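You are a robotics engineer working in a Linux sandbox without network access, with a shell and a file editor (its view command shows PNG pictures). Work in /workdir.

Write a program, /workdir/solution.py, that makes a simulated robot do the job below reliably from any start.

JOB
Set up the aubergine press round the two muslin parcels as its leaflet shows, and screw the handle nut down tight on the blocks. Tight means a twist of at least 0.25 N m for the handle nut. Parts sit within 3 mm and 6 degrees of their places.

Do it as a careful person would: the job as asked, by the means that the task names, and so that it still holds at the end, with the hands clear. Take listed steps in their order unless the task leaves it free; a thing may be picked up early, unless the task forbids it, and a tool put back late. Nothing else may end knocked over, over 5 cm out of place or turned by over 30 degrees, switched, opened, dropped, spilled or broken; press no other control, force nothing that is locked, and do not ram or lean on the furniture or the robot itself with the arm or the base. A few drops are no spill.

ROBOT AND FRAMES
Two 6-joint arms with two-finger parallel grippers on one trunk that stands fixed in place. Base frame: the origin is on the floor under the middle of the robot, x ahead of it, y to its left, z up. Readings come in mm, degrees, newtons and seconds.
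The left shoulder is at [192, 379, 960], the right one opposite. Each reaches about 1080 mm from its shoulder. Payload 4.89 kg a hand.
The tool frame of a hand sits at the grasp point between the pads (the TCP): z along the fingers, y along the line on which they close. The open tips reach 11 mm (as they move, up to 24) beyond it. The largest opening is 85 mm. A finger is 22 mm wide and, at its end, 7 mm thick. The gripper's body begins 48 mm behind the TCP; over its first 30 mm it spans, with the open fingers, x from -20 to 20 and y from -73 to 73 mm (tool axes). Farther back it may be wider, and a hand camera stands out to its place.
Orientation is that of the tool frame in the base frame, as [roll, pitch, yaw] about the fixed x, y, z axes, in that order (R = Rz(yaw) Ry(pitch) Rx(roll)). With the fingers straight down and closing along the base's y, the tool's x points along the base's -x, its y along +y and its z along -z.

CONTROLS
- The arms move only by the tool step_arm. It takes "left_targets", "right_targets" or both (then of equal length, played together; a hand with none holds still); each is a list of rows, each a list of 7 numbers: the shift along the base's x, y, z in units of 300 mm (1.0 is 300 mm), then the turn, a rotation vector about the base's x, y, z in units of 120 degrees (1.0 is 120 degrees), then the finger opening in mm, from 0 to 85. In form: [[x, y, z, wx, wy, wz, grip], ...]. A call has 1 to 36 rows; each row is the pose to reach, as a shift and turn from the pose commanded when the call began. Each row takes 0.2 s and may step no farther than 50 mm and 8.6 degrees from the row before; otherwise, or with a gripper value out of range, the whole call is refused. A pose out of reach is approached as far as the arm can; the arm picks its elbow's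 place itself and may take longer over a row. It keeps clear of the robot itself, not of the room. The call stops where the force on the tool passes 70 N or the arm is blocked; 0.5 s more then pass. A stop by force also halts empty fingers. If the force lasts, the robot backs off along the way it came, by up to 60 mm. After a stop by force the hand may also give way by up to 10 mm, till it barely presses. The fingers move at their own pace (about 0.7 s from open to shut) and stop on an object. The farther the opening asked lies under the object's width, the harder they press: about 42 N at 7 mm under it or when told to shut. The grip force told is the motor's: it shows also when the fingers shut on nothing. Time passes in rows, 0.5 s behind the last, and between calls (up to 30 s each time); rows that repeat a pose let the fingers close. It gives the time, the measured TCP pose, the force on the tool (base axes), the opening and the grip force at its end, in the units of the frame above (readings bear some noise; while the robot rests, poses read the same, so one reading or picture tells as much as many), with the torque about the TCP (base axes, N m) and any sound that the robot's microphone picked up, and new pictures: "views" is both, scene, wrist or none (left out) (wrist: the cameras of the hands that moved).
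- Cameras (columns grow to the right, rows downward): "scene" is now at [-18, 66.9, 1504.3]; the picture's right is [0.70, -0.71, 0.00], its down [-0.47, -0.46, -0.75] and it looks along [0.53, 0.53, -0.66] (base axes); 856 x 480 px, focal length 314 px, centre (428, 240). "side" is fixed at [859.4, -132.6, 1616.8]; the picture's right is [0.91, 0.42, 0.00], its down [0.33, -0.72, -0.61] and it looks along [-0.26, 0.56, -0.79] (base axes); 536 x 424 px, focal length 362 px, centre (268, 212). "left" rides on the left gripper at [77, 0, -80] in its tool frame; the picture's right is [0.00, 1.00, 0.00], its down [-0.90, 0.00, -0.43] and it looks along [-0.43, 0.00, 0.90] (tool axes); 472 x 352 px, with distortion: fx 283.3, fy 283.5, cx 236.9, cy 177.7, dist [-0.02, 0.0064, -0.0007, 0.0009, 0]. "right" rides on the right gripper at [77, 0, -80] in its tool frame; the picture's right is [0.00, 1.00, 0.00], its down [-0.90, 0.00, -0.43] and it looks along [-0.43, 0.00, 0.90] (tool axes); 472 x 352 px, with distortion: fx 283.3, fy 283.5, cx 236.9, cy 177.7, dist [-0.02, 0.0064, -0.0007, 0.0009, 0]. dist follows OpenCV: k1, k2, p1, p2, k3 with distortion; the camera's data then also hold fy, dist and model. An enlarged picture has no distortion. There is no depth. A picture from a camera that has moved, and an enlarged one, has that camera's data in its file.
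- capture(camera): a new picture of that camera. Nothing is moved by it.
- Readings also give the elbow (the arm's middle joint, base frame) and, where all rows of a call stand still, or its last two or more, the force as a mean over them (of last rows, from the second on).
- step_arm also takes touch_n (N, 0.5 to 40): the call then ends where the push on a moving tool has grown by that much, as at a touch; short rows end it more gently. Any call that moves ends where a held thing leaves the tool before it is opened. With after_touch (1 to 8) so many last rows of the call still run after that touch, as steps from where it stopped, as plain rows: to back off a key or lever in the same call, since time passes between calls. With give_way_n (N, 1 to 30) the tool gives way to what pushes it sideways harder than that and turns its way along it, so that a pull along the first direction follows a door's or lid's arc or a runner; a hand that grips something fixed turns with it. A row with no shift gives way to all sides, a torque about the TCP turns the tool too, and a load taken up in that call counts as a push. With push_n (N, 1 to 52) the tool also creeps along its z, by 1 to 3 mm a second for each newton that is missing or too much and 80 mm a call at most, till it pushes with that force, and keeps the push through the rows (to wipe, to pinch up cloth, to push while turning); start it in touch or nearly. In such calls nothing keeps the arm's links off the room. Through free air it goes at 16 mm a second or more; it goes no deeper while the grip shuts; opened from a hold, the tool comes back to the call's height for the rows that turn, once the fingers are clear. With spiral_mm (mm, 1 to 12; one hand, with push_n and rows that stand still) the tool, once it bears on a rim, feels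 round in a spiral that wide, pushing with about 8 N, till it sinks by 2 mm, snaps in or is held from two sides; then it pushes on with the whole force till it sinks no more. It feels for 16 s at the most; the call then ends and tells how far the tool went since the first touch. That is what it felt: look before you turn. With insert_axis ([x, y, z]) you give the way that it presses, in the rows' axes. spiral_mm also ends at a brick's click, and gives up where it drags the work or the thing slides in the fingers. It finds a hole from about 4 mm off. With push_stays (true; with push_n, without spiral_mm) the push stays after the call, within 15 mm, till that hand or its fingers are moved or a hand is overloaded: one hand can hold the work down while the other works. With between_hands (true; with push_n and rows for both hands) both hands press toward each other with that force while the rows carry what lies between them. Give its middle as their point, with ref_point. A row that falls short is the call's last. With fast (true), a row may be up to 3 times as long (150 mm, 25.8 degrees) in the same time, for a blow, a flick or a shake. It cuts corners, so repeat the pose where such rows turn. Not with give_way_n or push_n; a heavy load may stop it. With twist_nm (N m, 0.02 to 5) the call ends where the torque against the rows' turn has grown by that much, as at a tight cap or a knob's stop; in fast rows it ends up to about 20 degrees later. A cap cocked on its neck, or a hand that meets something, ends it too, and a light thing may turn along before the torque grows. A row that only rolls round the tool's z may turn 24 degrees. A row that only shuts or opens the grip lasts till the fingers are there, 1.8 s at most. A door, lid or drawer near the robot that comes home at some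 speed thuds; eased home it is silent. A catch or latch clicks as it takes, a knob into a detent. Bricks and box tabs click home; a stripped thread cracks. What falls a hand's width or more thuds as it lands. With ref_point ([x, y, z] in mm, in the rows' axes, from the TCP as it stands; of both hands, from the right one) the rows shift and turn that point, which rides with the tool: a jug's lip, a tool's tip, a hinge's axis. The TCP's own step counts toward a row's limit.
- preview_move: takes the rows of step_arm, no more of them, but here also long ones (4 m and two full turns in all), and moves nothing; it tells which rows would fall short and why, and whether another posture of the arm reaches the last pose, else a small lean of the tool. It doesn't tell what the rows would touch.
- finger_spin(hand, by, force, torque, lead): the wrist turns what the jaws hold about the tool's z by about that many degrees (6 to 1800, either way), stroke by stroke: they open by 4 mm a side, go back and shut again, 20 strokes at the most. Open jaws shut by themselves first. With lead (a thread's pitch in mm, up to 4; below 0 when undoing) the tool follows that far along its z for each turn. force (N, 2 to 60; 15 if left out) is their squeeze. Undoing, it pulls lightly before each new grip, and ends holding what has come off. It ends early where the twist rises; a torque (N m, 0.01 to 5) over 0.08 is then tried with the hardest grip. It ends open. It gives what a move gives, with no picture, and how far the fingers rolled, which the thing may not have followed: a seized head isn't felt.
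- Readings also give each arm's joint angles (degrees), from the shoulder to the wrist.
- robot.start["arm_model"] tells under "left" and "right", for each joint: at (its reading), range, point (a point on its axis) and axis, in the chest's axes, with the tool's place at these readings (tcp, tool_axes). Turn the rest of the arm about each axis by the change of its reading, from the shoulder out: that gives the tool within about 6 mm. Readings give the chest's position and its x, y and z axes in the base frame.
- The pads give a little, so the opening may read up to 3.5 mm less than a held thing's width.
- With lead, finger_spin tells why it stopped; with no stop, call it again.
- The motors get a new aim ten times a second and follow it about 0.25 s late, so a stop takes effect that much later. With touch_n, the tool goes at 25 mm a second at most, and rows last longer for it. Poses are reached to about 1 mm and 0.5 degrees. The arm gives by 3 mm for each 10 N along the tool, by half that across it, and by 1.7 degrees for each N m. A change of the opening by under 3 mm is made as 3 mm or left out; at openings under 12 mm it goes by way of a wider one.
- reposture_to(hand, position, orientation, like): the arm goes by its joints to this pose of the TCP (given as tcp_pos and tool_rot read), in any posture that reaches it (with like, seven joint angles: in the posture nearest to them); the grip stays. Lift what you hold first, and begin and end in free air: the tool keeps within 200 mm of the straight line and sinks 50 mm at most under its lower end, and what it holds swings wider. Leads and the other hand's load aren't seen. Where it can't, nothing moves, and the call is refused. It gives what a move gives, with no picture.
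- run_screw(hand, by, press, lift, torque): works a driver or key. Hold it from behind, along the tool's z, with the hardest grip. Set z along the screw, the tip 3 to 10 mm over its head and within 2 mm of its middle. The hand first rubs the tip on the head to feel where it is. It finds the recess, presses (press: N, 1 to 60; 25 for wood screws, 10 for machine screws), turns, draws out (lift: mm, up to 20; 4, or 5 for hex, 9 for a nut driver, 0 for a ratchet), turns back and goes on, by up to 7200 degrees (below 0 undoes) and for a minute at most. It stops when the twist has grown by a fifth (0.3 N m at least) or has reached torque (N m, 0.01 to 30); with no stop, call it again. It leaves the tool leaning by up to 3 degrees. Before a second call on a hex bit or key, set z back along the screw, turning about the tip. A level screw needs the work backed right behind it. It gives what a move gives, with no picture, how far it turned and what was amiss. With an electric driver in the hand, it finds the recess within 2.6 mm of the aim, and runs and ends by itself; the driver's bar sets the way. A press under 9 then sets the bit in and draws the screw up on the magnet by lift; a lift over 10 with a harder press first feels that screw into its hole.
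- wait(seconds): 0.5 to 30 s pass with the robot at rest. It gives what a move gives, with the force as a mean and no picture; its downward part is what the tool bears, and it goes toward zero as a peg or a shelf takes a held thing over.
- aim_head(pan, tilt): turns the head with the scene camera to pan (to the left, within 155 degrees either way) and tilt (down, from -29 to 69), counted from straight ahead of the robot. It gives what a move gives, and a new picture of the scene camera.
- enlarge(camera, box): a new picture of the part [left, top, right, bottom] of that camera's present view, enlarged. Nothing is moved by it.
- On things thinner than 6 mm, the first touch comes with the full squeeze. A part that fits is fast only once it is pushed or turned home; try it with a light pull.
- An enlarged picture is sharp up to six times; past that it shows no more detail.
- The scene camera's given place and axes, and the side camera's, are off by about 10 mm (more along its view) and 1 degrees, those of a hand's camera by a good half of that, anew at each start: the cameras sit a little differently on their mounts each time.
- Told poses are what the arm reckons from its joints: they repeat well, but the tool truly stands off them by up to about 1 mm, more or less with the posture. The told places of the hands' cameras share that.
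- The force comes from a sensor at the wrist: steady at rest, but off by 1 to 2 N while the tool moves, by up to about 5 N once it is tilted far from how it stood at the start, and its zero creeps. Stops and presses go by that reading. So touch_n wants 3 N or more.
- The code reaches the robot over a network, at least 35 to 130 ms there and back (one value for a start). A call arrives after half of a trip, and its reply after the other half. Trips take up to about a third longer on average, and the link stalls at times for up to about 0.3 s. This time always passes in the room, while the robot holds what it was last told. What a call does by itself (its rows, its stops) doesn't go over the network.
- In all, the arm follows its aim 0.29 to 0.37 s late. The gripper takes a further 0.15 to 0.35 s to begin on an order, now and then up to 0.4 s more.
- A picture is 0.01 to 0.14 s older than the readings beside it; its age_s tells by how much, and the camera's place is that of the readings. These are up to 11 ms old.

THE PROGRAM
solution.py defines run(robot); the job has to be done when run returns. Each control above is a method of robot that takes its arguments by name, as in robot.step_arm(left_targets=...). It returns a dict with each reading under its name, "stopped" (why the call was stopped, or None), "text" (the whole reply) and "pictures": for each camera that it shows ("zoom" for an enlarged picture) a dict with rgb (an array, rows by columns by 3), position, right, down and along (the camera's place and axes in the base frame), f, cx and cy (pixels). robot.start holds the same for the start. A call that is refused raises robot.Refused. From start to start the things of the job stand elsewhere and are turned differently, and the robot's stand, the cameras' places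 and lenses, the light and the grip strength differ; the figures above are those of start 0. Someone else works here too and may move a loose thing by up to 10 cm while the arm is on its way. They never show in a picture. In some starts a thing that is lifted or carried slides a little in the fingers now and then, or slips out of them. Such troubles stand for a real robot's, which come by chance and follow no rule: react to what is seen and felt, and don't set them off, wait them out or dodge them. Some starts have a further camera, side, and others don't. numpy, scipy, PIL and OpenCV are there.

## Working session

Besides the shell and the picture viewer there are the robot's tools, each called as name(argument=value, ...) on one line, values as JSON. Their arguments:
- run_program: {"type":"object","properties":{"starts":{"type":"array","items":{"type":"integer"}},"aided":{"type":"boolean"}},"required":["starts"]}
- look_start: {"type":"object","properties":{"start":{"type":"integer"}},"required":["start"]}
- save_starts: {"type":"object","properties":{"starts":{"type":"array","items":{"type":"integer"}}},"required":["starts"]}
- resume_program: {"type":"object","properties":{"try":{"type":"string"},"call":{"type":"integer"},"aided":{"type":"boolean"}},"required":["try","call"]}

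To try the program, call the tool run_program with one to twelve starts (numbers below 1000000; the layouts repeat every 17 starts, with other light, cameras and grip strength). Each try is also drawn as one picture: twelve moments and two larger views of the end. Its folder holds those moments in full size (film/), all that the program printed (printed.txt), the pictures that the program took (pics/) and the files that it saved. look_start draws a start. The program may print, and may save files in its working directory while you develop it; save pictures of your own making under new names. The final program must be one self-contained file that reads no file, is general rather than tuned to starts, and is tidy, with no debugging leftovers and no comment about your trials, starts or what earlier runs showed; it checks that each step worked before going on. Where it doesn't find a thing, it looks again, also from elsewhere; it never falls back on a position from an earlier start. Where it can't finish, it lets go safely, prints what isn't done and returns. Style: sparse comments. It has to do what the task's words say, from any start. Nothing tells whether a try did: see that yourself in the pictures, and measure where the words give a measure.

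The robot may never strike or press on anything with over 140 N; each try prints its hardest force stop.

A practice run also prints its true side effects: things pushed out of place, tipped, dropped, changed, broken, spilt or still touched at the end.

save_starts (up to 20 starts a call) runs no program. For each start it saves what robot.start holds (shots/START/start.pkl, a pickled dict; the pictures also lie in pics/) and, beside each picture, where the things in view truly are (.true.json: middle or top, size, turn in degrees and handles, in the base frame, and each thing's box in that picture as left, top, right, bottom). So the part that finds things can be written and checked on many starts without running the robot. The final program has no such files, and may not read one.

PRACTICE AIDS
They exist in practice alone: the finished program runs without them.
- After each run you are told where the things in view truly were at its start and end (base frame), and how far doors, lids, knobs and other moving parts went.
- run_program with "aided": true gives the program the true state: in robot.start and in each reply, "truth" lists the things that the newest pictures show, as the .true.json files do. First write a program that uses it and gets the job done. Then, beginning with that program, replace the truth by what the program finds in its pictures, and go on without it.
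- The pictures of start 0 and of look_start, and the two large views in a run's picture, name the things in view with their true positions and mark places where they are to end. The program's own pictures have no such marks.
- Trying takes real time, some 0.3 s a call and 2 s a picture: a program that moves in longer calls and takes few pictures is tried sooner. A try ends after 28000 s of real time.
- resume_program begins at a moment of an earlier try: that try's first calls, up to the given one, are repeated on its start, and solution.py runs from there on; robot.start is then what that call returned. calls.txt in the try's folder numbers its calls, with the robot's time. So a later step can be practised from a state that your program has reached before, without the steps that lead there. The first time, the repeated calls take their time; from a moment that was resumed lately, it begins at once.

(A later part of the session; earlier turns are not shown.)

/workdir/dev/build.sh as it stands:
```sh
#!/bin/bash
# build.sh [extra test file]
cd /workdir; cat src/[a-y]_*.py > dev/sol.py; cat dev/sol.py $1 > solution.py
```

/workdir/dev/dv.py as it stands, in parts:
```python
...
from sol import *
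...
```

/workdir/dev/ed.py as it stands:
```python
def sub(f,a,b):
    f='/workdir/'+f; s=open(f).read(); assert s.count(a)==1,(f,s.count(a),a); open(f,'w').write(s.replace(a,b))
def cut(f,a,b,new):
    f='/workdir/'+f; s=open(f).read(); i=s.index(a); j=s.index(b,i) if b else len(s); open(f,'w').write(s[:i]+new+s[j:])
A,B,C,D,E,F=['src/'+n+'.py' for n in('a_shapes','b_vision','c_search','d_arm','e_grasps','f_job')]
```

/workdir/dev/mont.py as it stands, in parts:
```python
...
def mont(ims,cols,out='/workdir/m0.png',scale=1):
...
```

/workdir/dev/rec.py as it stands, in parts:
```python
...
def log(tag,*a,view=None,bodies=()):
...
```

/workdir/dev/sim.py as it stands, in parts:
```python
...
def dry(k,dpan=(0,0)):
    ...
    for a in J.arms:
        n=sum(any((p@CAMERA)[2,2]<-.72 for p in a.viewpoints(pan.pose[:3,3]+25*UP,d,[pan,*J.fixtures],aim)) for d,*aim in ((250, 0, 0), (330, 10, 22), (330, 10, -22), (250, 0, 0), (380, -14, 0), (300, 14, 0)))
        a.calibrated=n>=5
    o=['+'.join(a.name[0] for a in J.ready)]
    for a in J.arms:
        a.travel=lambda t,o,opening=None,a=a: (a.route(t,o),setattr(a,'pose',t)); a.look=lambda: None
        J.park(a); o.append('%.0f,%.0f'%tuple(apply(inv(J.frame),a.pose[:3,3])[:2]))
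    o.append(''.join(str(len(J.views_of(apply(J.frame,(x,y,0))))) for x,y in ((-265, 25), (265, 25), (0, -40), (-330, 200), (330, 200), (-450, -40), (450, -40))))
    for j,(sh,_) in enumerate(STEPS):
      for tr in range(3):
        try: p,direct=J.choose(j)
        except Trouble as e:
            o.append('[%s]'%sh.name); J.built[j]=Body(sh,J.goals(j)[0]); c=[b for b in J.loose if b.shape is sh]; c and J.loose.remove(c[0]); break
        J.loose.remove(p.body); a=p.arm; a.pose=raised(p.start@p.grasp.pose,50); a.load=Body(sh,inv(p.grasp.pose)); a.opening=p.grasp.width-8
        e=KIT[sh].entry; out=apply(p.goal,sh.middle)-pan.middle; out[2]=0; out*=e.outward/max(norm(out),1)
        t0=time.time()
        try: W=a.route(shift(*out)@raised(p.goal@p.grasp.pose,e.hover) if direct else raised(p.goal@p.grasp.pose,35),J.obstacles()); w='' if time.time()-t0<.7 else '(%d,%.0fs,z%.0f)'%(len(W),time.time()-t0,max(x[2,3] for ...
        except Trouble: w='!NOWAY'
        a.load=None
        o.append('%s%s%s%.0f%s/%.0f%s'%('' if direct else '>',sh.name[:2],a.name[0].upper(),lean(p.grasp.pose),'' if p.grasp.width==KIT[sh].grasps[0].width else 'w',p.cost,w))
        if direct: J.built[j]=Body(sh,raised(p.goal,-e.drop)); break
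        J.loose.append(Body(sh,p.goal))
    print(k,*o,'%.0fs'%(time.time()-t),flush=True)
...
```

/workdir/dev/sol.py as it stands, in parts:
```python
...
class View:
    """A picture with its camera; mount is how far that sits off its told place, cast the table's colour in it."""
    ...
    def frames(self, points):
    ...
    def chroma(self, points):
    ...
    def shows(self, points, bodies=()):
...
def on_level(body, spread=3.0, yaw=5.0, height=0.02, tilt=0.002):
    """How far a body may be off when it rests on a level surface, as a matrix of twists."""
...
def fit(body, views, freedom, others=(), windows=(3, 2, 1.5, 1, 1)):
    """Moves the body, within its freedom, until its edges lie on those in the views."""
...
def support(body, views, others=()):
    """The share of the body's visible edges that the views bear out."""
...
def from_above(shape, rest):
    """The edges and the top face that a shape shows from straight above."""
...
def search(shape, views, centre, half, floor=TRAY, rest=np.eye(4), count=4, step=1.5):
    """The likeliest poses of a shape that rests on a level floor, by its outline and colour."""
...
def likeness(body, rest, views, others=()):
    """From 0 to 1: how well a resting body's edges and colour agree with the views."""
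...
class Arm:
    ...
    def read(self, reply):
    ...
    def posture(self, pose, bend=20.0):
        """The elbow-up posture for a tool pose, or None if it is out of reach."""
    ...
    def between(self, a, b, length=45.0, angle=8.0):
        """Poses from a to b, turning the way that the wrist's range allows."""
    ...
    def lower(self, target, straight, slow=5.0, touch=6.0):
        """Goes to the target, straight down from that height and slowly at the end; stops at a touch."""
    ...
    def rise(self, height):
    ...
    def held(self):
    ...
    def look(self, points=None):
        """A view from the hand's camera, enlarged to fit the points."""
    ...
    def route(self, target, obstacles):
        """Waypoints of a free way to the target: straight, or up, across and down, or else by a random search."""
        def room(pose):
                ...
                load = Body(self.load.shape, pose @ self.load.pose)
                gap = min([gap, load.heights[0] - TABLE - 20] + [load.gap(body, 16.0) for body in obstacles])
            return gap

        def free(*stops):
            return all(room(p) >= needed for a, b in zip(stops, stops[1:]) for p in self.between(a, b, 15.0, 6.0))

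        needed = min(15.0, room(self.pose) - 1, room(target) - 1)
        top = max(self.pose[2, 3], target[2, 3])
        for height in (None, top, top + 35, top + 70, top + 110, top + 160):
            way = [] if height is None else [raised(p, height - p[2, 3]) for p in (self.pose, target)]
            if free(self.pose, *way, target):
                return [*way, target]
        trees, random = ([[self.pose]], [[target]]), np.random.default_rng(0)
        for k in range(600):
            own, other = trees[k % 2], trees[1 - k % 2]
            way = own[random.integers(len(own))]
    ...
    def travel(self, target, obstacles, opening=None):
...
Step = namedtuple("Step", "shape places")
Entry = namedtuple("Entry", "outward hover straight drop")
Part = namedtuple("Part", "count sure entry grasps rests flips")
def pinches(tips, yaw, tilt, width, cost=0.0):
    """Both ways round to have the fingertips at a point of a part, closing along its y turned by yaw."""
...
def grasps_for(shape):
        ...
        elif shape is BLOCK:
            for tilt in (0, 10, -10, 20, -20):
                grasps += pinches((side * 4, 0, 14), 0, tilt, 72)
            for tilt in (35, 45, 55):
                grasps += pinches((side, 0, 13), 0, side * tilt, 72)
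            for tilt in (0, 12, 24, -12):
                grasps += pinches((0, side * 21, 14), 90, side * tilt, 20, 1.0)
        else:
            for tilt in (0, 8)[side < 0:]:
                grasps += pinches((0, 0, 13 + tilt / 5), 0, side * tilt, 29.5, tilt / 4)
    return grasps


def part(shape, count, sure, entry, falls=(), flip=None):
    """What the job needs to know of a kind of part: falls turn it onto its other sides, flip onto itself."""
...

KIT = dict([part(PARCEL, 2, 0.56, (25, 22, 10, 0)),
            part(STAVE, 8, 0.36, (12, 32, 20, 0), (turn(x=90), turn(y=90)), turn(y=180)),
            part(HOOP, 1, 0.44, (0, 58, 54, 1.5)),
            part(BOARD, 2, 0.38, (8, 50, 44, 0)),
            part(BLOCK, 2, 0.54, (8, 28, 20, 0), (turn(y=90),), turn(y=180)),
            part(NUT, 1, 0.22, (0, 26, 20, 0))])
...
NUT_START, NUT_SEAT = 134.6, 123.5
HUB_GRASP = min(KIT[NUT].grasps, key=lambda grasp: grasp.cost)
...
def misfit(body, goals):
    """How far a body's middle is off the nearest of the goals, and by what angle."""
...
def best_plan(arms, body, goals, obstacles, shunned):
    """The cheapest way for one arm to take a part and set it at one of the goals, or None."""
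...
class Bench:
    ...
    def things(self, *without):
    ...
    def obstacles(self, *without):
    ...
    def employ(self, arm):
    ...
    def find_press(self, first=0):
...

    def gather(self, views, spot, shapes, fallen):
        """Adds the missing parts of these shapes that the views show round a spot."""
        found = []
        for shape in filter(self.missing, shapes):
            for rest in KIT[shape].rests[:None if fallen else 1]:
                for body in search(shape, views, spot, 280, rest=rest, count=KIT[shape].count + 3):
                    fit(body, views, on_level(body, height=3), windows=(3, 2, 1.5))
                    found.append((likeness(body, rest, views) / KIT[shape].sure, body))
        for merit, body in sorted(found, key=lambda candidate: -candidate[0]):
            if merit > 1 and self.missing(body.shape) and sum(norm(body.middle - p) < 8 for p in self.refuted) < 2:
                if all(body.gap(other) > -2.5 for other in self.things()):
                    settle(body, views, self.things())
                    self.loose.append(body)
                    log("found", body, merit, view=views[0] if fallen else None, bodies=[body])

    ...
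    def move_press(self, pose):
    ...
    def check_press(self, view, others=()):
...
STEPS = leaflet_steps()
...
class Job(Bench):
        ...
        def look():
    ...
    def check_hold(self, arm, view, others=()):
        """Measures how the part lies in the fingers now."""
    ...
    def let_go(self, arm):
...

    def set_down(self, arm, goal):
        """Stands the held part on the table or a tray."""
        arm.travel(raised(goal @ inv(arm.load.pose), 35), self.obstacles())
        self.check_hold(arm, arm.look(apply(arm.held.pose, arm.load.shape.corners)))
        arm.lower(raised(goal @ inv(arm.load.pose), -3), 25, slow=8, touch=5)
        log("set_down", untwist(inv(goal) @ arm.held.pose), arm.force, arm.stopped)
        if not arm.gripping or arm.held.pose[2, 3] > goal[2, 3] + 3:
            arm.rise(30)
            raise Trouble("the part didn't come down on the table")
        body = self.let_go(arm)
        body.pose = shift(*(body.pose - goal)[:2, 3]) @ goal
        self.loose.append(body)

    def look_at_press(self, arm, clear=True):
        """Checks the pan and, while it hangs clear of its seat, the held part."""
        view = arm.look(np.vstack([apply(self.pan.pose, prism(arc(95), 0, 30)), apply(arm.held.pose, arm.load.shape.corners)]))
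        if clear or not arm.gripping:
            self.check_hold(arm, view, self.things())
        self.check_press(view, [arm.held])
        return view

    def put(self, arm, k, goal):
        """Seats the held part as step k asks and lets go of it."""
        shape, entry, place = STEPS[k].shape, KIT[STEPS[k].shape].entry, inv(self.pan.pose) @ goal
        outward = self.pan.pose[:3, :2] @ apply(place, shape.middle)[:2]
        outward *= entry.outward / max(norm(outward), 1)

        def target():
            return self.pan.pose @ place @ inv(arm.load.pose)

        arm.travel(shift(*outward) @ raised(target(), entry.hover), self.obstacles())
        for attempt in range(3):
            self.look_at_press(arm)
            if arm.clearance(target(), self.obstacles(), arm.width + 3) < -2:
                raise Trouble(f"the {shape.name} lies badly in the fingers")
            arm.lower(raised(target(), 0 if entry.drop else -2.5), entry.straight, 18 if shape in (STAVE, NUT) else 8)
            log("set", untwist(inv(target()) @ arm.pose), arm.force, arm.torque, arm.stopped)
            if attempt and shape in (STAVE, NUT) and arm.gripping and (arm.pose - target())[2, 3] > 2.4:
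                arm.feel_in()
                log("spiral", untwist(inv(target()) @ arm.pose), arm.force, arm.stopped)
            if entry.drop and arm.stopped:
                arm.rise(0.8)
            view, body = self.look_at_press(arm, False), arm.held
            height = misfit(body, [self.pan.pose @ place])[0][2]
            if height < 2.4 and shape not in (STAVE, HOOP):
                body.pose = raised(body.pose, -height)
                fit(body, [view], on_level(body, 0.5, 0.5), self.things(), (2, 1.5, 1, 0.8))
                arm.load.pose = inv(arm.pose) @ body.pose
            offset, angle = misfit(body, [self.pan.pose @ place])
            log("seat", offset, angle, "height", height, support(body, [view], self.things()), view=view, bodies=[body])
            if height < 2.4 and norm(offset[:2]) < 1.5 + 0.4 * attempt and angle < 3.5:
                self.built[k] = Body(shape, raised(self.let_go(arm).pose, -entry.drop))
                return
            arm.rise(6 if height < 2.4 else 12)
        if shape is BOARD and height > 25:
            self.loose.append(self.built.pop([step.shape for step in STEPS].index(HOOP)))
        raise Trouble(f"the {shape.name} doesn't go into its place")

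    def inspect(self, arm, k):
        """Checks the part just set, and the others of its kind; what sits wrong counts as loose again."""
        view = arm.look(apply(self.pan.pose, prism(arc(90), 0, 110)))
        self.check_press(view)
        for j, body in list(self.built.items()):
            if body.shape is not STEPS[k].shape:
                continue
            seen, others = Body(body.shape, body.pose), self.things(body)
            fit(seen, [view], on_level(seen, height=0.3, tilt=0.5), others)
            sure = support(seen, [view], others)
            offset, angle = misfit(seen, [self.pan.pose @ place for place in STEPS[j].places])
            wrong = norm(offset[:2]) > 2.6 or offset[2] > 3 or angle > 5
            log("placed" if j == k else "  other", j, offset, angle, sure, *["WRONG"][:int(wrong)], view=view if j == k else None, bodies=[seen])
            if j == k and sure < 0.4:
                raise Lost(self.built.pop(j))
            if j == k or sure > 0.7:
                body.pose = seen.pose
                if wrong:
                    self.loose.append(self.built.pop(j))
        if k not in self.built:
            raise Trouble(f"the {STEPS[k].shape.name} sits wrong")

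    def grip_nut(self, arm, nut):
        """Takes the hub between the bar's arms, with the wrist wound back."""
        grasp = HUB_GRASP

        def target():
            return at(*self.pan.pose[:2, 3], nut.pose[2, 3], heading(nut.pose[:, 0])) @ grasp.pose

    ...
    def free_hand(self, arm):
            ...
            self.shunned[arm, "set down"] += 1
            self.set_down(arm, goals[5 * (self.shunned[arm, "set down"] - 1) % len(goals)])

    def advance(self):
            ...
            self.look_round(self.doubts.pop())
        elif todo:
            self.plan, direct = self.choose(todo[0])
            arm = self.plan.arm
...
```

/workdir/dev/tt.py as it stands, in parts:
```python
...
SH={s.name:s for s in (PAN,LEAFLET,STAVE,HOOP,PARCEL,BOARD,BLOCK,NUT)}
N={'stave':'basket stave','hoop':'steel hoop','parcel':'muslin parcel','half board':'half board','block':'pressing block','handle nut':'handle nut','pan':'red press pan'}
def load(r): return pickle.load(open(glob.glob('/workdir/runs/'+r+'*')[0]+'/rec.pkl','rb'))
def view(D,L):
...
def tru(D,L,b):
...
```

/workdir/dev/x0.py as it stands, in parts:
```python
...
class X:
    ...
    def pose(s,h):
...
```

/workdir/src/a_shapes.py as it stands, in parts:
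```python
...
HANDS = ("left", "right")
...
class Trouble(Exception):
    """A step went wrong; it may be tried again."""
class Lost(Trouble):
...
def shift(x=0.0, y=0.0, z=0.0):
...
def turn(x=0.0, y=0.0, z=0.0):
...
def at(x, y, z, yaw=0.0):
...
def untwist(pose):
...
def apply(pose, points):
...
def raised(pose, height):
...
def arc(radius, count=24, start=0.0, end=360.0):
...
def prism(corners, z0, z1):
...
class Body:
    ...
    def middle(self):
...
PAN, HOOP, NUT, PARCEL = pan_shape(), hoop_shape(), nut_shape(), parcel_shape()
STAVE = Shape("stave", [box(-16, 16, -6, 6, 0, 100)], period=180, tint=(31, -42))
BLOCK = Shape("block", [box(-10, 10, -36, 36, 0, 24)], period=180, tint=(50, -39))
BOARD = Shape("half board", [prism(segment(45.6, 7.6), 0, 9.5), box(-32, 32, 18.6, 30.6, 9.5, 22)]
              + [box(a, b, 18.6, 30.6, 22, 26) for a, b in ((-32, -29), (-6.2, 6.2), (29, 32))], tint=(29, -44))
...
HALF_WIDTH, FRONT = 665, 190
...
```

View /workdir/runs/016_start4/film.png

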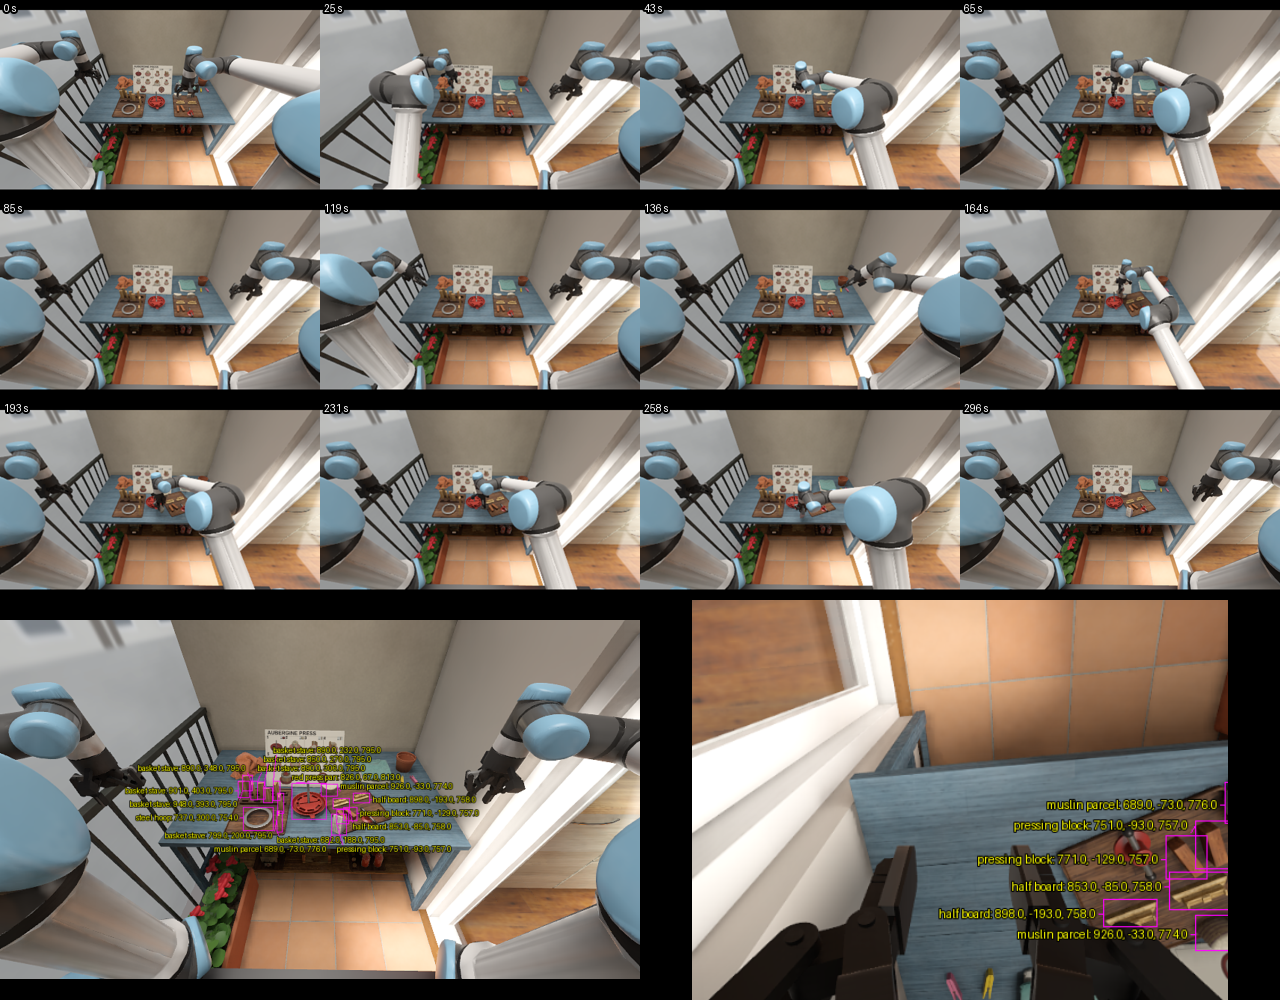

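```bash
cd /workdir/dev; python - <<'E'
from tt import *
D=load('016_start4')
for n,k,kw,o in D['calls']:
    if 63<=n<=70 and k=='step_arm':
        h=[x for x in kw if 'targets' in x][0]; R=np.array(kw[h]); h=h[:-8]
        print(n,h,len(R),o[h+'_tcp_pos'],o[h+'_tool_rot'],o[h+'_joint angles'],o[h+'_force'])
        if n==65:
            print(np.c_[R[:,:3]*300,R[:,3:6]*120].round(0)[::2]); print(o['text'][:900])
E
grep -a found ../runs/016_start4/log.txt | sed 's/  */ /g' | cut -c1-90; sed -n 28,57p ../runs/016_start4/calls.txt | cut -c1-60 | tr '\n' ';' | cut -c1-900
```

```text
63 right 4 [934.2, -329.0, 853.8] [180.0, 12.0, -79.3] [-6.0, 64.9, 0.0, 31.4, 92.8, 78.5, -107.0] [0.1, 0.2, -2.3]
65 right 11 [886.6, 20.0, 846.4] [-179.7, 11.9, -83.1] [16.7, 81.0, 0.0, 1.3, 84.7, 78.3, -79.9] [-1.0, 1.4, 0.0]
[[ -5.  40.  -1.  -0.  -0.  -0.]
 [-15. 119.  -2.  -0.  -0.  -1.]
 [-25. 199.  -4.  -0.  -0.  -2.]
 [-35. 278.  -6.  -0.  -0.  -3.]
 [-46. 358.  -7.  -0.  -0.  -4.]
 [-46. 358.  -7.  -0.  -0.  -4.]]
time: 159.3
left_tcp_pos: [501.7, 581.0, 1079.8]
left_tool_rot: [-179.8, 0.0, -160.1]
left_force: [0.3, 0.8, -0.8]
left_torque: [-0.14, 0.06, 0.0]
left_gripper_width: 85.3
left_gripper_force: 0.0
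left_joint angles: [-36.7, -5.0, 0.0, 104.0, 99.0, 89.8, -16.8]
left_elbow: [35.0, 391.9, 1382.9]
right_tcp_pos: [886.6, 20.0, 846.4]
right_tool_rot: [-179.7, 11.9, -83.1]
right_force: [-1.0, 1.4, 0.0]
right_torque: [-0.2, 0.0, -0.03]
right_gripper_width: 34.3
right_gripper_force: 36.2
right_joint angles: [16.7, 81.0, 0.0, 1.3, 84.7, 78.3, -79.9]
right_elbow: [459.9, -291.8, 1026.0]
right hand out of reach, approached as far as the arm can: row 9 (row 9: joint 3 at its end (1 is at the shoulder); short by 11.0 mm and 0.0 degrees)
right joints allow a turn about the tool's z of: [250.0, -90.0]
chest position: [0.1, 0.4, 959.9]
chest axes: [[1.0, 0.0002, 0.0], [-0.0002, 1.0, -0.0002], [0.0, 0.0002
67 left 3 [502.0, 580.5, 1079.9] [-179.8, 0.0, -160.1] [-36.6, -5.0, 0.0, 104.0, 99.0, 89.8, -16.7] [-0.1, 0.7, -0.1]
69 right 4 [886.9, 17.9, 862.7] [-179.2, 12.2, -83.1] [16.6, 79.4, 0.0, 2.4, 84.7, 78.2, -79.9] [0.2, 0.5, -2.3]
70 right 10 [933.5, -330.6, 838.6] [179.7, 11.9, -78.2] [-6.1, 65.7, 0.0, 32.0, 93.7, 78.7, -108.3] [0.0, 0.8, -0.6]
 35 79s found stave(799.3,199.8,795.0|176.5 lean 0.0) 2.18
 35 79s found stave(901.8,403.3,795.0|89.9 lean 0.0) 2.12
 35 79s found stave(891.0,306.1,795.0|103.5 lean 0.0) 2.11
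 35 79s found hoop(737.1,300.3,754.5|-0.0 lean 0.0) 2.09
 35 79s found stave(890.7,348.3,795.0|15.3 lean 0.0) 2.09
 35 79s found stave(682.1,187.9,795.0|8.1 lean 0.0) 2.08
 35 79s found stave(850.6,270.0,795.0|89.4 lean 0.0) 2.04
 35 79s found stave(890.7,231.9,795.0|162.9 lean 0.0) 1.96
 35 79s found stave(949.1,394.4,795.0|99.6 lean 0.0) 1.92
 42 94s found half board(840.4,-190.9,758.0|-91.0 lean 0.0) 1.66
 42 94s found half board(837.2,-308.0,758.0|-91.0 lean 0.0) 1.58
 42 94s found handle nut(693.9,-263.5,763.3|4.7 lean 0.0) 1.51
 42 94s found block(748.2,-197.7,757.0|104.0 lean 0.0) 1.48
 42 94s found block(740.4,-154.3,757.0|88.8 lean 0.0) 1.47
 42 94s found parcel(929.8,-305.1,771.0|-77.6 lean 0.0) 1.12
 56 138s found parcel(911.1,-167.5,771.0|82.6 lean 0.0) 1.04
28 65.2 s enlarge;29 70.5 s step_arm;30 73.5 s step_arm;31 73.6 s capture;32 77.0 s step_arm;33 77.1 s capture;34 79.2 s step_arm;35 79.3 s capture;36 85.0 s step_arm;37 87.9 s step_arm;38 88.0 s capture;39 92.3 s step_arm;40 92.4 s capture;41 94.3 s step_arm;42 94.4 s capture;43 112.9 s step_arm;44 115.8 s step_arm;45 115.9 s capture;46 119.4 s step_arm;47 119.5 s capture;48 121.6 s step_arm;49 121.7 s capture;50 129.1 s step_arm;51 131.8 s step_arm;52 131.9 s capture;53 136.2 s step_arm;54 136.3 s capture;55 138.2 s step_arm;56 138.2 s capture;57 146.2 s step_arm;
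```

```bash
cd /workdir/dev; cat > ih.py <<'E'
# true in-hand changes and summary of a run
from tt import *
import re
for r in sys.argv[1:]:
    D=load(r); txt=open(glob.glob('/workdir/runs/'+r+'*')[0]+'/log.txt').read().split('\n'); ref=None; out=[]
    for L in D['logs']:
        if L['tag'] not in('look','hold','seat'): continue
        n,P=L['bodies'][0]; b=Body(SH[n],P); t=tru(D,L,b); T=View(D['pics'][L['pic']]['pic']).tool
        l=[x for x in txt if x.startswith('%4d '%L['n']) and ' %s '%L['tag'] in x][0]
        s=l.split(']')[-1].split(); s=s[0] if L['tag']!='seat' else s[-1]
        if L['tag']=='look':
            if ref is None or ref[0]!='look': out.append('\n%d %s'%(L['n'],n[:6]))
            ref=['look',t and apply(inv(T),t['centre'])]; out.append('L'+s[1:]); continue
        d=''
        if t:
            c=apply(inv(T),t['centre'])
            if ref[1] is not None and (norm((c-ref[1])[::2])>1.6 or t['tilt']>1): d='<%.0f,%.0f,%.0f t%d>'%(*(c-ref[1]),t['tilt'])
            e=b.middle-t['centre']
            if norm(e)>1.9: d+='!%.1f'%norm(e)
        ref[0]='hold'; out.append(L['tag'][0].upper()+s[1:]+d)
    print(r,*out)
E
python ih.py 016_start3; awk '$1>=290' ../runs/016_start3/log.txt | grep -a -e nut -e turn -e tight -e STOP | sed 's/  */ /g' | cut -c1-140; grep -a found ../runs/016_start3/log.txt | awk '{printf "%s %s %s; ", $1, substr($4,1,5), $NF}'
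```

```text
016_start3 
44 parcel L.98 L.94 H.85 H.94 S.92 
59 parcel L.99 L.95 H.97 H.93 S.93 
75 stave L.87 L.88 H.78!2.0 H.89 S.82 
90 stave L.92 L.94 H.93 H.86 S.81 
105 stave L.00 L.00 H.66 H.60 S.65 
120 stave L.99 L.94 H.82 H.89!2.3 S.86 
134 stave L.91 L.85 H.90 H.84<2,-1,-1 t0> S.81 
148 stave L.98 L.98 H.95!2.2 H.91 S.88 
162 stave L.82 L.87 H.80 H.75 S.67<-1,-0,2 t0>!2.1 
176 stave L.86 L.86 H.86 H.76<1,1,4 t0>!4.5 S.62<1,1,4 t0>!4.5 H.66<1,0,4 t0>!4.5 S.71<0,1,3 t1>!3.4 H.61<-0,0,3 t2>!3.1 S.78<0,1,2 t2>!2.0 
201 hoop L.00 L.99 H.95 H.92 S.97 
215 half b L.94 L.92 H.86 H.89<1,-0,1 t0> S.83 
229 half b L.87 L.84 H.80 H.74 S.81 
243 block L.91 L.89 H.86 H.88 S.85 
257 block L.98 L.96 H.99 H.89 S.94 
271 handle L.71 L.68 H.74 H.74 S.73
 293 576s nut [-1.08 -0.16 -0.03 0. -0. -0.01] 134.33 0.79
 296 584s turn 133.51 [-0.3 -2.6 3.9] [-0.18 0.28 0.07] 0.03 None
 300 590s nut [-1.06 -0.04 -0.09 0. 0. -0.21] 133.43 0.78
 303 598s turn 132.52 [-0.5 -3. 3.8] [0.02 0.21 0.08] 0.01 None
 307 604s nut [-1.09 -0.14 -0.23 -0. -0. -0.26] 132.29 0.78
 310 612s turn 131.39 [ 1.5 -0.2 3.5] [-0.14 0.34 0.06] 0.04 None
 314 618s nut [-1.11 0.17 -0.18 0. 0. -0.07] 131.21 0.73
 317 626s turn 130.30 [ 2.5 -2.8 3. ] [-0.2 0.31 0.07] 0.04 None
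 321 632s nut [-0.96 0.15 0.19 -0. -0. -0.03] 130.49 0.75
 324 640s turn 129.40 [-0.8 -3.4 4.7] [0.02 0.25 0.06] 0.01 None
 328 646s nut [-0.54 0.29 0.01 -0. 0. -0.43] 129.40 0.77
 331 654s turn 128.41 [ 1.7 -3.6 4.9] [0.04 0.25 0.08] 0.04 None
 335 660s nut [-0.44 -0.24 0.55 -0. -0. -0.09] 128.95 0.73
 338 668s turn 127.95 [ 3.3 -2.6 3.3] [-0.17 0.38 0.06] 0.01 None
 342 674s nut [-0.85 0.18 -0.15 0. 0. -0.07] 127.80 0.77
 345 682s turn 126.60 [ 3.1 -3.2 1.5] [0.06 0.11 0.06] 0.03 None
 349 688s nut [-0.21 0. 0.51 0. 0. 0.04] 127.11 0.74
 352 696s turn 126.30 [ 2.6 -3.2 5. ] [-0.13 0.34 0.07] 0.02 None
 356 702s nut [-0.31 0.11 0.1 -0. -0. 0.07] 126.41 0.66
 359 710s turn 125.60 [ 1.4 -4.1 2.3] [ 0.17 -0.12 0.07] 0.03 None
 363 716s nut [-0.17 -0.06 -0.02 -0. -0.01 -0.2 ] 125.57 0.72
 366 724s STOP stopped in row 12 (right hand): the torque grew by the amount asked; the commanded pose is now the measured one
 373 736s tight [0. 0.21 0.18 0.1 0.04 0.05 0.27 0.48] 29.30 None
 373 736s turn 124.57 [ 2. -0.7 -0.9] [0.1 0.28 0.49] 0.01 None
34 stave 2.07; 34 stave 2.00; 34 stave 1.89; 34 stave 1.87; 34 stave 1.80; 34 stave 1.77; 34 stave 1.49; 34 stave 1.48; 34 hoop( 1.43; 41 half 1.73; 41 handl 1.70; 41 half 1.56; 41 block 1.47; 41 parce 1.46; 41 block 1.36; 41 parce 1.32; 
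```

```bash
cd /workdir/dev; cat > tc.py <<'E'
# colour of parts (true poses) in survey views
from tt import *
SHN={'muslin parcel':(PARCEL,25.4),'basket stave':(STAVE,0),'steel hoop':(HOOP,0),'half board':(BOARD,26.6),'pressing block':(BLOCK,0)}
for r in sys.argv[1:]:
    D=load(r); W=[p for p in D['pics'] if p['wide'] and p['truth']][:6]; o={}
    for g in (W[:3],W[3:]):
        V=[View(p['pic'],D['arms'][p['cam']][0],p['w'],D['arms'][p['cam']][1]) for p in g]
        for t in g[0]['truth']:
            if t['name'] in SHN and t['tilt']==0:
                sh,c=SHN[t['name']]; b=Body(sh,at(*t['centre'][:2],t['foot_top_z'][0],t['yaw'])@shift(0,-c,0))
                if not all(v.frames(b.middle[None])[0] for v in V): continue
                fit(b,V,on_level(b,height=3),windows=(3,2,1.5)); face=apply(b.pose,from_above(sh,np.eye(4))[1])
                o.setdefault(sh.name,[]).append([*np.median(np.vstack([v.chroma(face)-v.cast for v in V]),0),support(b,V),likeness(b,np.eye(4),V)/KIT[sh].sure])
    print(r,[np.round(D['arms'][a][1]) for a in HANDS],*['%s %s'%(k[:6],np.mean(v,0).round(1)) for k,v in o.items()])
E
python tc.py 016_start4 016_start3 015_start1 015_start9 | sed 's/array//g; s/  */ /g'; python - <<'E'
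from tt import *
D=load('016_start4'); W=[p for p in D['pics'] if p['wide']][3:6]
mont([p['pic']['rgb'] for p in W],3)
E
```

```text
016_start4 [([-8., 5.], dtype=float32), ([-13., 7.], dtype=float32)] stave [ 34.5 -41.8 0.8 2.1] hoop [14. -8.4 1. 2.1] parcel [ 19.2 -18.9 0.6 1. ] half b [ 32.4 -44.4 0.7 1.6] block [ 51.2 -38.3 0.8 1.5]
016_start3 [([-15., 11.], dtype=float32), ([-12., 9.], dtype=float32)] stave [ 36.6 -43.4 0.7 1.7] hoop [ 15.6 -11. 0.7 1.3] parcel [ 20.5 -20.7 0.8 1.4] half b [ 34.5 -46.3 0.8 1.6] block [ 54.8 -40.7 0.9 1.4]
015_start1 [([-13., 7.], dtype=float32), ([-14., 10.], dtype=float32)] stave [ 34. -40.2 0.8 1.9] hoop [14.5 -9. 1. 2. ] parcel [ 19.5 -19.5 0.7 1.3] half b [ 32.4 -43.5 0.7 1.7] block [ 50.8 -37.3 0.8 1.5]
015_start9 [([-18., 14.], dtype=float32), ([-19., 16.], dtype=float32)] stave [ 35.2 -40.7 0.7 1.8] hoop [ 17.6 -12.4 0.9 1.7] parcel [ 20.6 -19.6 0.7 1.2] half b [ 33.4 -43.1 0.8 1.7] block [ 52.2 -37. 0.8 1.5]
```

View /workdir/m0.png

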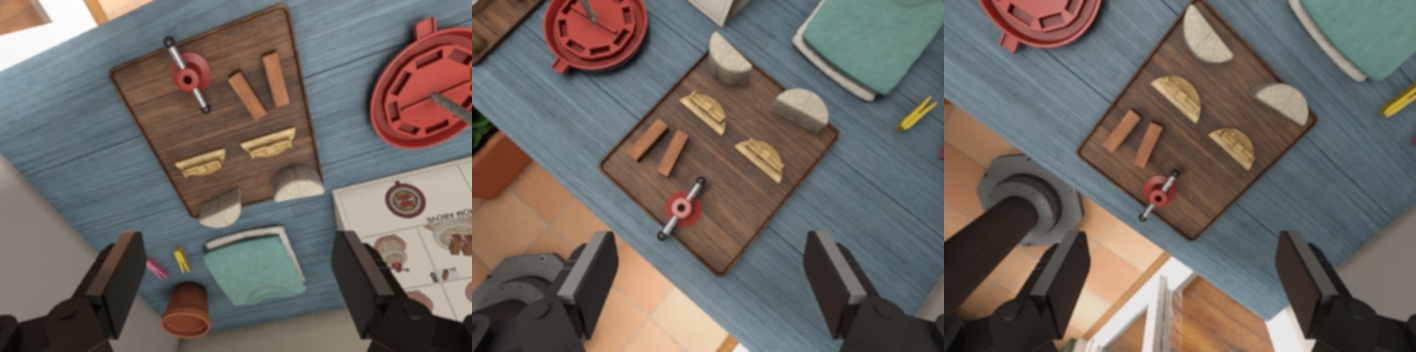

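```bash
cd /workdir/dev; cat > tf.py <<'E'
# true and false likeness in survey views
from tt import *
res={s:([],[]) for s in KIT}
for r in sys.argv[1:]:
    D=load(r); W=[p for p in D['pics'] if p['wide'] and p['truth']][:6]
    for g in (W[:3],W[3:]):
        V=[View(p['pic'],D['arms'][p['cam']][0],p['w'],D['arms'][p['cam']][1]) for p in g]
        T=[t for p in W for t in p['truth']]
        spot=np.mean([v.pose[:3,3]+v.pose[:3,2]*400 for v in V],0)
        for sh in KIT:
            if sh is NUT: continue
            for b in search(sh,V,spot,280,count=KIT[sh].count+3):
                fit(b,V,on_level(b,height=3),windows=(3,2,1.5)); l=likeness(b,np.eye(4),V)
                ok=any(t['name']==N[sh.name] and norm(t['centre']-b.middle)<7 for t in T)
                near=min(T,key=lambda t:norm(t['centre'][:2]-b.middle[:2]))
                res[sh][0 if ok else 1].append((round(l,2),near['name'][:5] if norm(near['centre'][:2]-b.middle[:2])<60 else '-'))
for sh,(a,b) in res.items(): print(sh.name,KIT[sh].sure,'true',[float(x[0]) for x in sorted(a)[:7]],'false',['%.2f%s'%x for x in sorted(b)[::-1][:8]])
E
python tf.py 016_start4 016_start3 015_start1 015_start9
```

```text
parcel 0.56 true [0.54, 0.62, 0.67, 0.68, 0.69, 0.73, 0.75] false ['0.56-', '0.52-', '0.51-', '0.48-', '0.48-', '0.46-', '0.46-', '0.44-']
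stave 0.36 true [0.52, 0.54, 0.54, 0.58, 0.61, 0.63, 0.64] false ['0.26-', '0.25-', '0.24-', '0.23-', '0.22-', '0.21-', '0.21-', '0.20-']
hoop 0.44 true [0.63, 0.74, 0.9, 0.92] false ['0.20-', '0.20-', '0.18-', '0.17-', '0.16-', '0.15-', '0.15-', '0.15-']
half board 0.38 true [0.32, 0.36, 0.36, 0.37, 0.37, 0.38, 0.41] false ['0.26half ', '0.24half ', '0.23half ', '0.22half ', '0.13baske', '0.12baske', '0.11baske', '0.10baske']
block 0.54 true [0.73, 0.75, 0.77, 0.79, 0.8, 0.8, 0.82] false ['0.42-', '0.28-', '0.27-', '0.25press', '0.25baske', '0.24baske', '0.23baske', '0.23-']
handle nut 0.22 true [] false []
```

```bash
cd /workdir/dev; python - <<'E'
s=open('tf.py').read()
s=s.replace("    for g in (W[:3],W[3:]):","    from lay import layout; k=int(r.split('start')[1]); R=pickle.load(open(glob.glob('/workdir/runs/'+r)[0]+'/ck0000.pkl','rb')); R=type('R',(),dict(start=R['start'])); J=Job(R); J.find_press()\n    for g in (W[:3],W[3:]):")
s=s.replace("                ok=any(","                x,y,_=apply(inv(J.frame),b.middle)\n                if abs(x)>HALF_WIDTH or y<-FRONT-15 or sum(v.shows(b.middle[None],J.fixtures[1:])[0] for v in V)<2: continue\n                ok=any(")
s=s.replace("else '-'))","else '(%d,%d)'%(x,y)))")
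open('tf.py','w').write(s)
E
python tf.py 016_start4 016_start3 015_start1 015_start9
```

```text
parcel 0.56 true [0.54, 0.62, 0.67, 0.68, 0.69, 0.73, 0.75] false ['0.46(126,265)', '0.29(140,236)', '0.22(131,227)', '0.21(-105,201)', '0.20(-227,212)', '0.19(115,204)', '0.19(-224,210)', '0.17(111,187)']
stave 0.36 true [0.52, 0.54, 0.54, 0.58, 0.61, 0.63, 0.64] false ['0.16half ', '0.16half ', '0.15half ', '0.15half ', '0.15half ', '0.15half ', '0.15(-66,-174)', '0.12half ']
hoop 0.44 true [0.63, 0.74, 0.9, 0.92] false ['0.20(-526,-204)', '0.12(212,231)', '0.12(200,232)', '0.11(64,-90)', '0.11(110,143)', '0.10(78,-110)', '0.10(74,-101)', '0.10(433,-94)']
half board 0.38 true [0.32, 0.36, 0.36, 0.37, 0.37, 0.38, 0.41] false ['0.26half ', '0.24half ', '0.23half ', '0.22half ', '0.13baske', '0.12baske', '0.11baske', '0.10baske']
block 0.54 true [0.73, 0.75, 0.77, 0.79, 0.8, 0.8, 0.82] false ['0.28(-243,-201)', '0.25press', '0.25baske', '0.24baske', '0.23baske', '0.22half ', '0.21baske', '0.20baske']
handle nut 0.22 true [] false []
```

```bash
cd /workdir/dev; cat > e3.py <<'E'
from ed import *
cut(D,'        def free(*stops):','        top = max(','''        def needed(pose):
            return min([15.0] + [slack + 0.1 * norm((pose - end)[:3, 3]) for end, slack in ends])

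        def free(*stops):
            return all(room(p) >= needed(p) for a, b in zip(stops, stops[1:]) for p in self.between(a, b, 15.0, 6.0))

        if room(target) < -1:
            raise Trouble(f"the {self.name} arm has no room at its goal")
        ends = [(end, max(room(end), -3) - 3) for end in (self.pose, target)]
''')
sub(E,'"outward hover straight drop")','"outward hover straight drop sag")')
cut(E,'KIT = dict(','ROUND = ','''KIT = dict([part(PARCEL, 2, 0.42, (25, 22, 12, 0, 6)),
            part(STAVE, 8, 0.3, (12, 32, 24, 0, 9), (turn(x=90), turn(y=90)), turn(y=180)),
            part(HOOP, 1, 0.36, (0, 58, 54, 1.5, 3)),
            part(BOARD, 2, 0.3, (8, 50, 44, 0, 5)),
            part(BLOCK, 2, 0.45, (8, 28, 22, 0, 2.4), (turn(y=90),), turn(y=180)),
            part(NUT, 1, 0.22, (0, 26, 20, 0, 6)),
            part(PAN, 1, 1, (0, 0, 0, 0, 0))])
''')
sub(E,'''        else:
            for tilt in (0, 8)''','''        elif shape is PAN:
            for yaw in range(0, 180, 20):
                grasps += pinches(apply(turn(z=yaw), (-7 * side, 0, 127)), yaw, side * 45, 12)
        else:
            for tilt in (0, 8)''')
sub(F,'''                    fit(body, views, on_level(body, height=3), windows=(3, 2, 1.5))
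                    found.append((likeness(body, rest, views) / KIT[shape].sure, body))
''','''                    if self.on_table(body, views):
                        fit(body, views, on_level(body, height=3), windows=(3, 2, 1.5))
                        found.append((likeness(body, rest, views) / KIT[shape].sure, body))
''')
sub(F,'''    def gather(self''','''    def on_table(self, body, views):
        x, y, _ = apply(inv(self.frame), body.middle)
        showing = sum(view.shows(body.middle[None], self.fixtures)[0] for view in views)
        return abs(x) < HALF_WIDTH and y > -FRONT - 15 and showing > 1 and min(map(body.gap, self.fixtures)) > -10

    def gather(self''')
cut(F,'    def set_down','    def look_at_press','''    def set_down(self, arm, goal, anyhow=False):
        """Stands the held part on the table or a tray; anyhow lets it go at whatever height it touches."""
        arm.travel(raised(goal @ inv(arm.load.pose), 45), self.obstacles())
        self.check_hold(arm, arm.look(apply(arm.held.pose, arm.load.shape.corners)))
        arm.lower(raised(goal @ inv(arm.load.pose), -8), 40, slow=20, touch=5)
        log("set_down", untwist(inv(goal) @ arm.held.pose), arm.force, arm.stopped)
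        height = arm.held.pose[2, 3] - goal[2, 3]
        if not arm.gripping or height > 7 and not anyhow:
            raise Trouble("the part didn't come down on the table")
        body = self.let_go(arm)
        body.pose = shift(*(body.pose - goal)[:2, 3]) @ goal
        if abs(height) < 3:
            self.loose.append(body)
        else:
            self.doubts.append(body.middle)

''')
sub(F,'''% len(goals)])
''','''% len(goals)], self.shunned[arm, "set down"] % 2 == 0)
''')
sub(F,'''        arm.travel(shift(*outward) @ raised(target(), entry.hover), self.obstacles())
        for attempt''','''        hovers = [shift(*outward * share) @ raised(target(), entry.hover) for share in (1, 0.7, 0.4, 0.2)]
        arm.travel(next((pose for pose in hovers if arm.posture(pose, 14.0)), hovers[-1]), self.obstacles())
        for attempt''')
sub(F,'''arm.gripping and (arm.pose - target())[2, 3] > 2.4:''','''arm.gripping and (arm.pose - target())[2, 3] > entry.sag:''')
sub(F,'''            if height < 2.4 and shape not in (STAVE, HOOP):
                body.pose = raised(body.pose, -height)
                fit(body, [view], on_level(body, 0.5, 0.5), self.things(), (2, 1.5, 1, 0.8))
                arm.load.pose''','''            down = height < entry.sag + 1.8 * attempt * (shape is BLOCK)
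            if down and not entry.drop:
                body.pose = raised(body.pose, -height)
                if shape is not STAVE:
                    fit(body, [view], on_level(body, 0.5, 0.5), self.things(), (2, 1.5, 1, 0.8))
                arm.load.pose''')
sub(F,'''            if height < 2.4 and norm(offset[:2]) < 1.5 + 0.4 * attempt and angle < 3.5:''','''            if down and (shape is STAVE or norm(offset[:2]) < 1.5 + 0.4 * attempt and angle < 3.5):''')
sub(F,'arm.rise(6 if height < 2.4 else 12)','arm.rise(6 if down else 12)')
sub(F,'''            seen, others = Body(body.shape, body.pose), self.things(body)
            fit(seen, [view], on_level(seen, height=0.3, tilt=0.5), others)
            sure = support(seen, [view], others)
            offset, angle = misfit(seen, [self.pan.pose @ place for place in STEPS[j].places])
''','''            goals, others = [self.pan.pose @ place for place in STEPS[j].places], self.things(body)
            tries = [Body(body.shape, pose) for pose in (body.pose, min(goals, key=lambda goal: norm(goal - body.pose)))]
            for seen in tries:
                fit(seen, [view], on_level(seen, height=0.3, tilt=0.5), others)
            sure, seen = max(((support(seen, [view], others), seen) for seen in tries), key=lambda option: option[0])
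            offset, angle = misfit(seen, goals)
''')
sub(F,'''    def grip_nut(self''','''    def bend_over(self, pan):
        """How far the better arm's elbow is still bent with its hand over the spindle."""
        postures = [arm.posture(pan @ at(0, 0, NUT_START + 28, yaw) @ HUB_GRASP.pose, 1.0)
                    for arm in self.ready for yaw in (0, 180)]
        return max((posture.bend for posture in postures if posture), default=0)

    def fetch_press(self):
        """Lifts the press by its spindle and sets it down nearer to the robot."""
        aside = apply(inv(self.frame), self.pan.middle)[0]
        moves = [shift(*self.frame[:3, :3] @ (-aside * way / 200, -way, 0)) for way in range(20, 200, 5)]
        move = next((move for move in moves if self.bend_over(move @ self.pan.pose) > 37), moves[-1])
        plan = best_plan(self.ready, self.pan, [move @ self.pan.pose], self.loose + self.fixtures, self.shunned)
        if plan is None:
            raise Trouble("the press is out of reach")
        arm, whole = plan.arm, prism(arc(95), 0, 100)
        self.employ(arm)
        arm.travel(raised(self.pan.pose @ plan.grasp.pose, 50), self.obstacles(), opening=40)
        self.check_press(arm.look(apply(self.pan.pose, whole)))
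        grip = self.pan.pose @ plan.grasp.pose
        arm.lower(grip, 40)
        arm.grip(3)
        log("fetch", move[:2, 3], arm.width, arm.force, arm.stopped)
        if not arm.gripping or abs(arm.width - plan.grasp.width) > 3:
            arm.grip(40)
            raise Lost(self.pan)
        arm.move(raised(grip, 14), length=4)
        log("lift", arm.width, arm.force, arm.stopped)
        arm.move(move @ raised(grip, 14), length=5, touch_n=15)
        arm.lower(raised(arm.pose, -20), 20, slow=20, touch=8)
        log("fetched", untwist(inv(move @ grip) @ arm.pose), arm.force, arm.stopped)
        self.move_press(shift(*(arm.pose - grip)[:2, 3]) @ self.pan.pose)
        arm.grip(40)
        arm.rise(50)
        self.check_press(arm.look(apply(self.pan.pose, whole)))

    def grip_nut(self''')
sub(F,'''        elif todo:
''','''        elif len(todo) > 2 and self.bend_over(self.pan.pose) < 27:
            self.fetch_press()
        elif todo:
''')
s=open('sim.py').read()
s=s.replace("    for j,(sh,_) in enumerate(STEPS):","""    o.append('b%.0f'%J.bend_over(pan.pose))
    for j,(sh,_) in enumerate(STEPS):""")
s=s.replace("W=a.route(shift(*out)@raised(p.goal@p.grasp.pose,e.hover) if direct","H=[shift(*out*k_)@raised(p.goal@p.grasp.pose,e.hover) for k_ in (1,.7,.4,.2)]; W=a.route(next((h for h in H if a.posture(h,14.)),H[-1]) if direct")
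open('sim.py','w').write(s)
E
python e3.py; ./build.sh dev/rec.py; (python sim.py 0 1 2 3 4 5 6 7 8 > s0.txt 2>&1 &  python sim.py 9 10 11 12 13 14 15 16 > s1.txt 2>&1; wait); cat s0.txt s1.txt | awk '{o=$1" "$5" "$6; for(i=7;i<=NF;i++) if ($i ~ /[!(\[>]/) o=o" "$i; printf "%s | ", o}'
```

```text
0 3333333 b91 stL0/0(3,1s,z1001) haL0/3(3,2s,z1071) | 1 3333333 b63 stL30w/10(4,1s,z903) | 2 3333333 b52 stR0/1(3,1s,z990) | 3 3333333 b53 | 4 3333333 b34 stR20/2(3,1s,z1024) stL20/3(4,1s,z990) | 5 3333333 b34 | 6 3333333 b30 paR12/3(2,1s,z909) stR10/2(4,1s,z1009) | 7 3333333 b38 stR20/2(4,1s,z1005) stR38/7(3,1s,z981) | 8 3333333 b63 stL20/5(4,2s,z1007) >stL15w/7 | 9 3333333 b62 stL0/0(3,1s,z984) >haR0/1 | 10 3333333 b47 stL30/5(5,2s,z1013) stR0/0(4,1s,z984) stR10/1(2,1s,z899) | 11 3333333 b53 stL0/1(5,1s,z984) | 12 3333333 b59 stL0/0(2,1s,z961) stL0/1(3,1s,z1034) >haR0/2 | 13 3333333 b49 stL10/1(4,1s,z970) stL30/5(3,2s,z1019) | 14 3333333 b57 stL38/6(4,1s,z974) | 15 3333333 b18 stL30/3(4,1s,z981) stR20/3(5,1s,z1008) >stL15w/6 stL20/3(3,1s,z933) | 16 3333333 b65 stR0/0(3,1s,z1026) stL30w/8(4,1s,z903) | 
```

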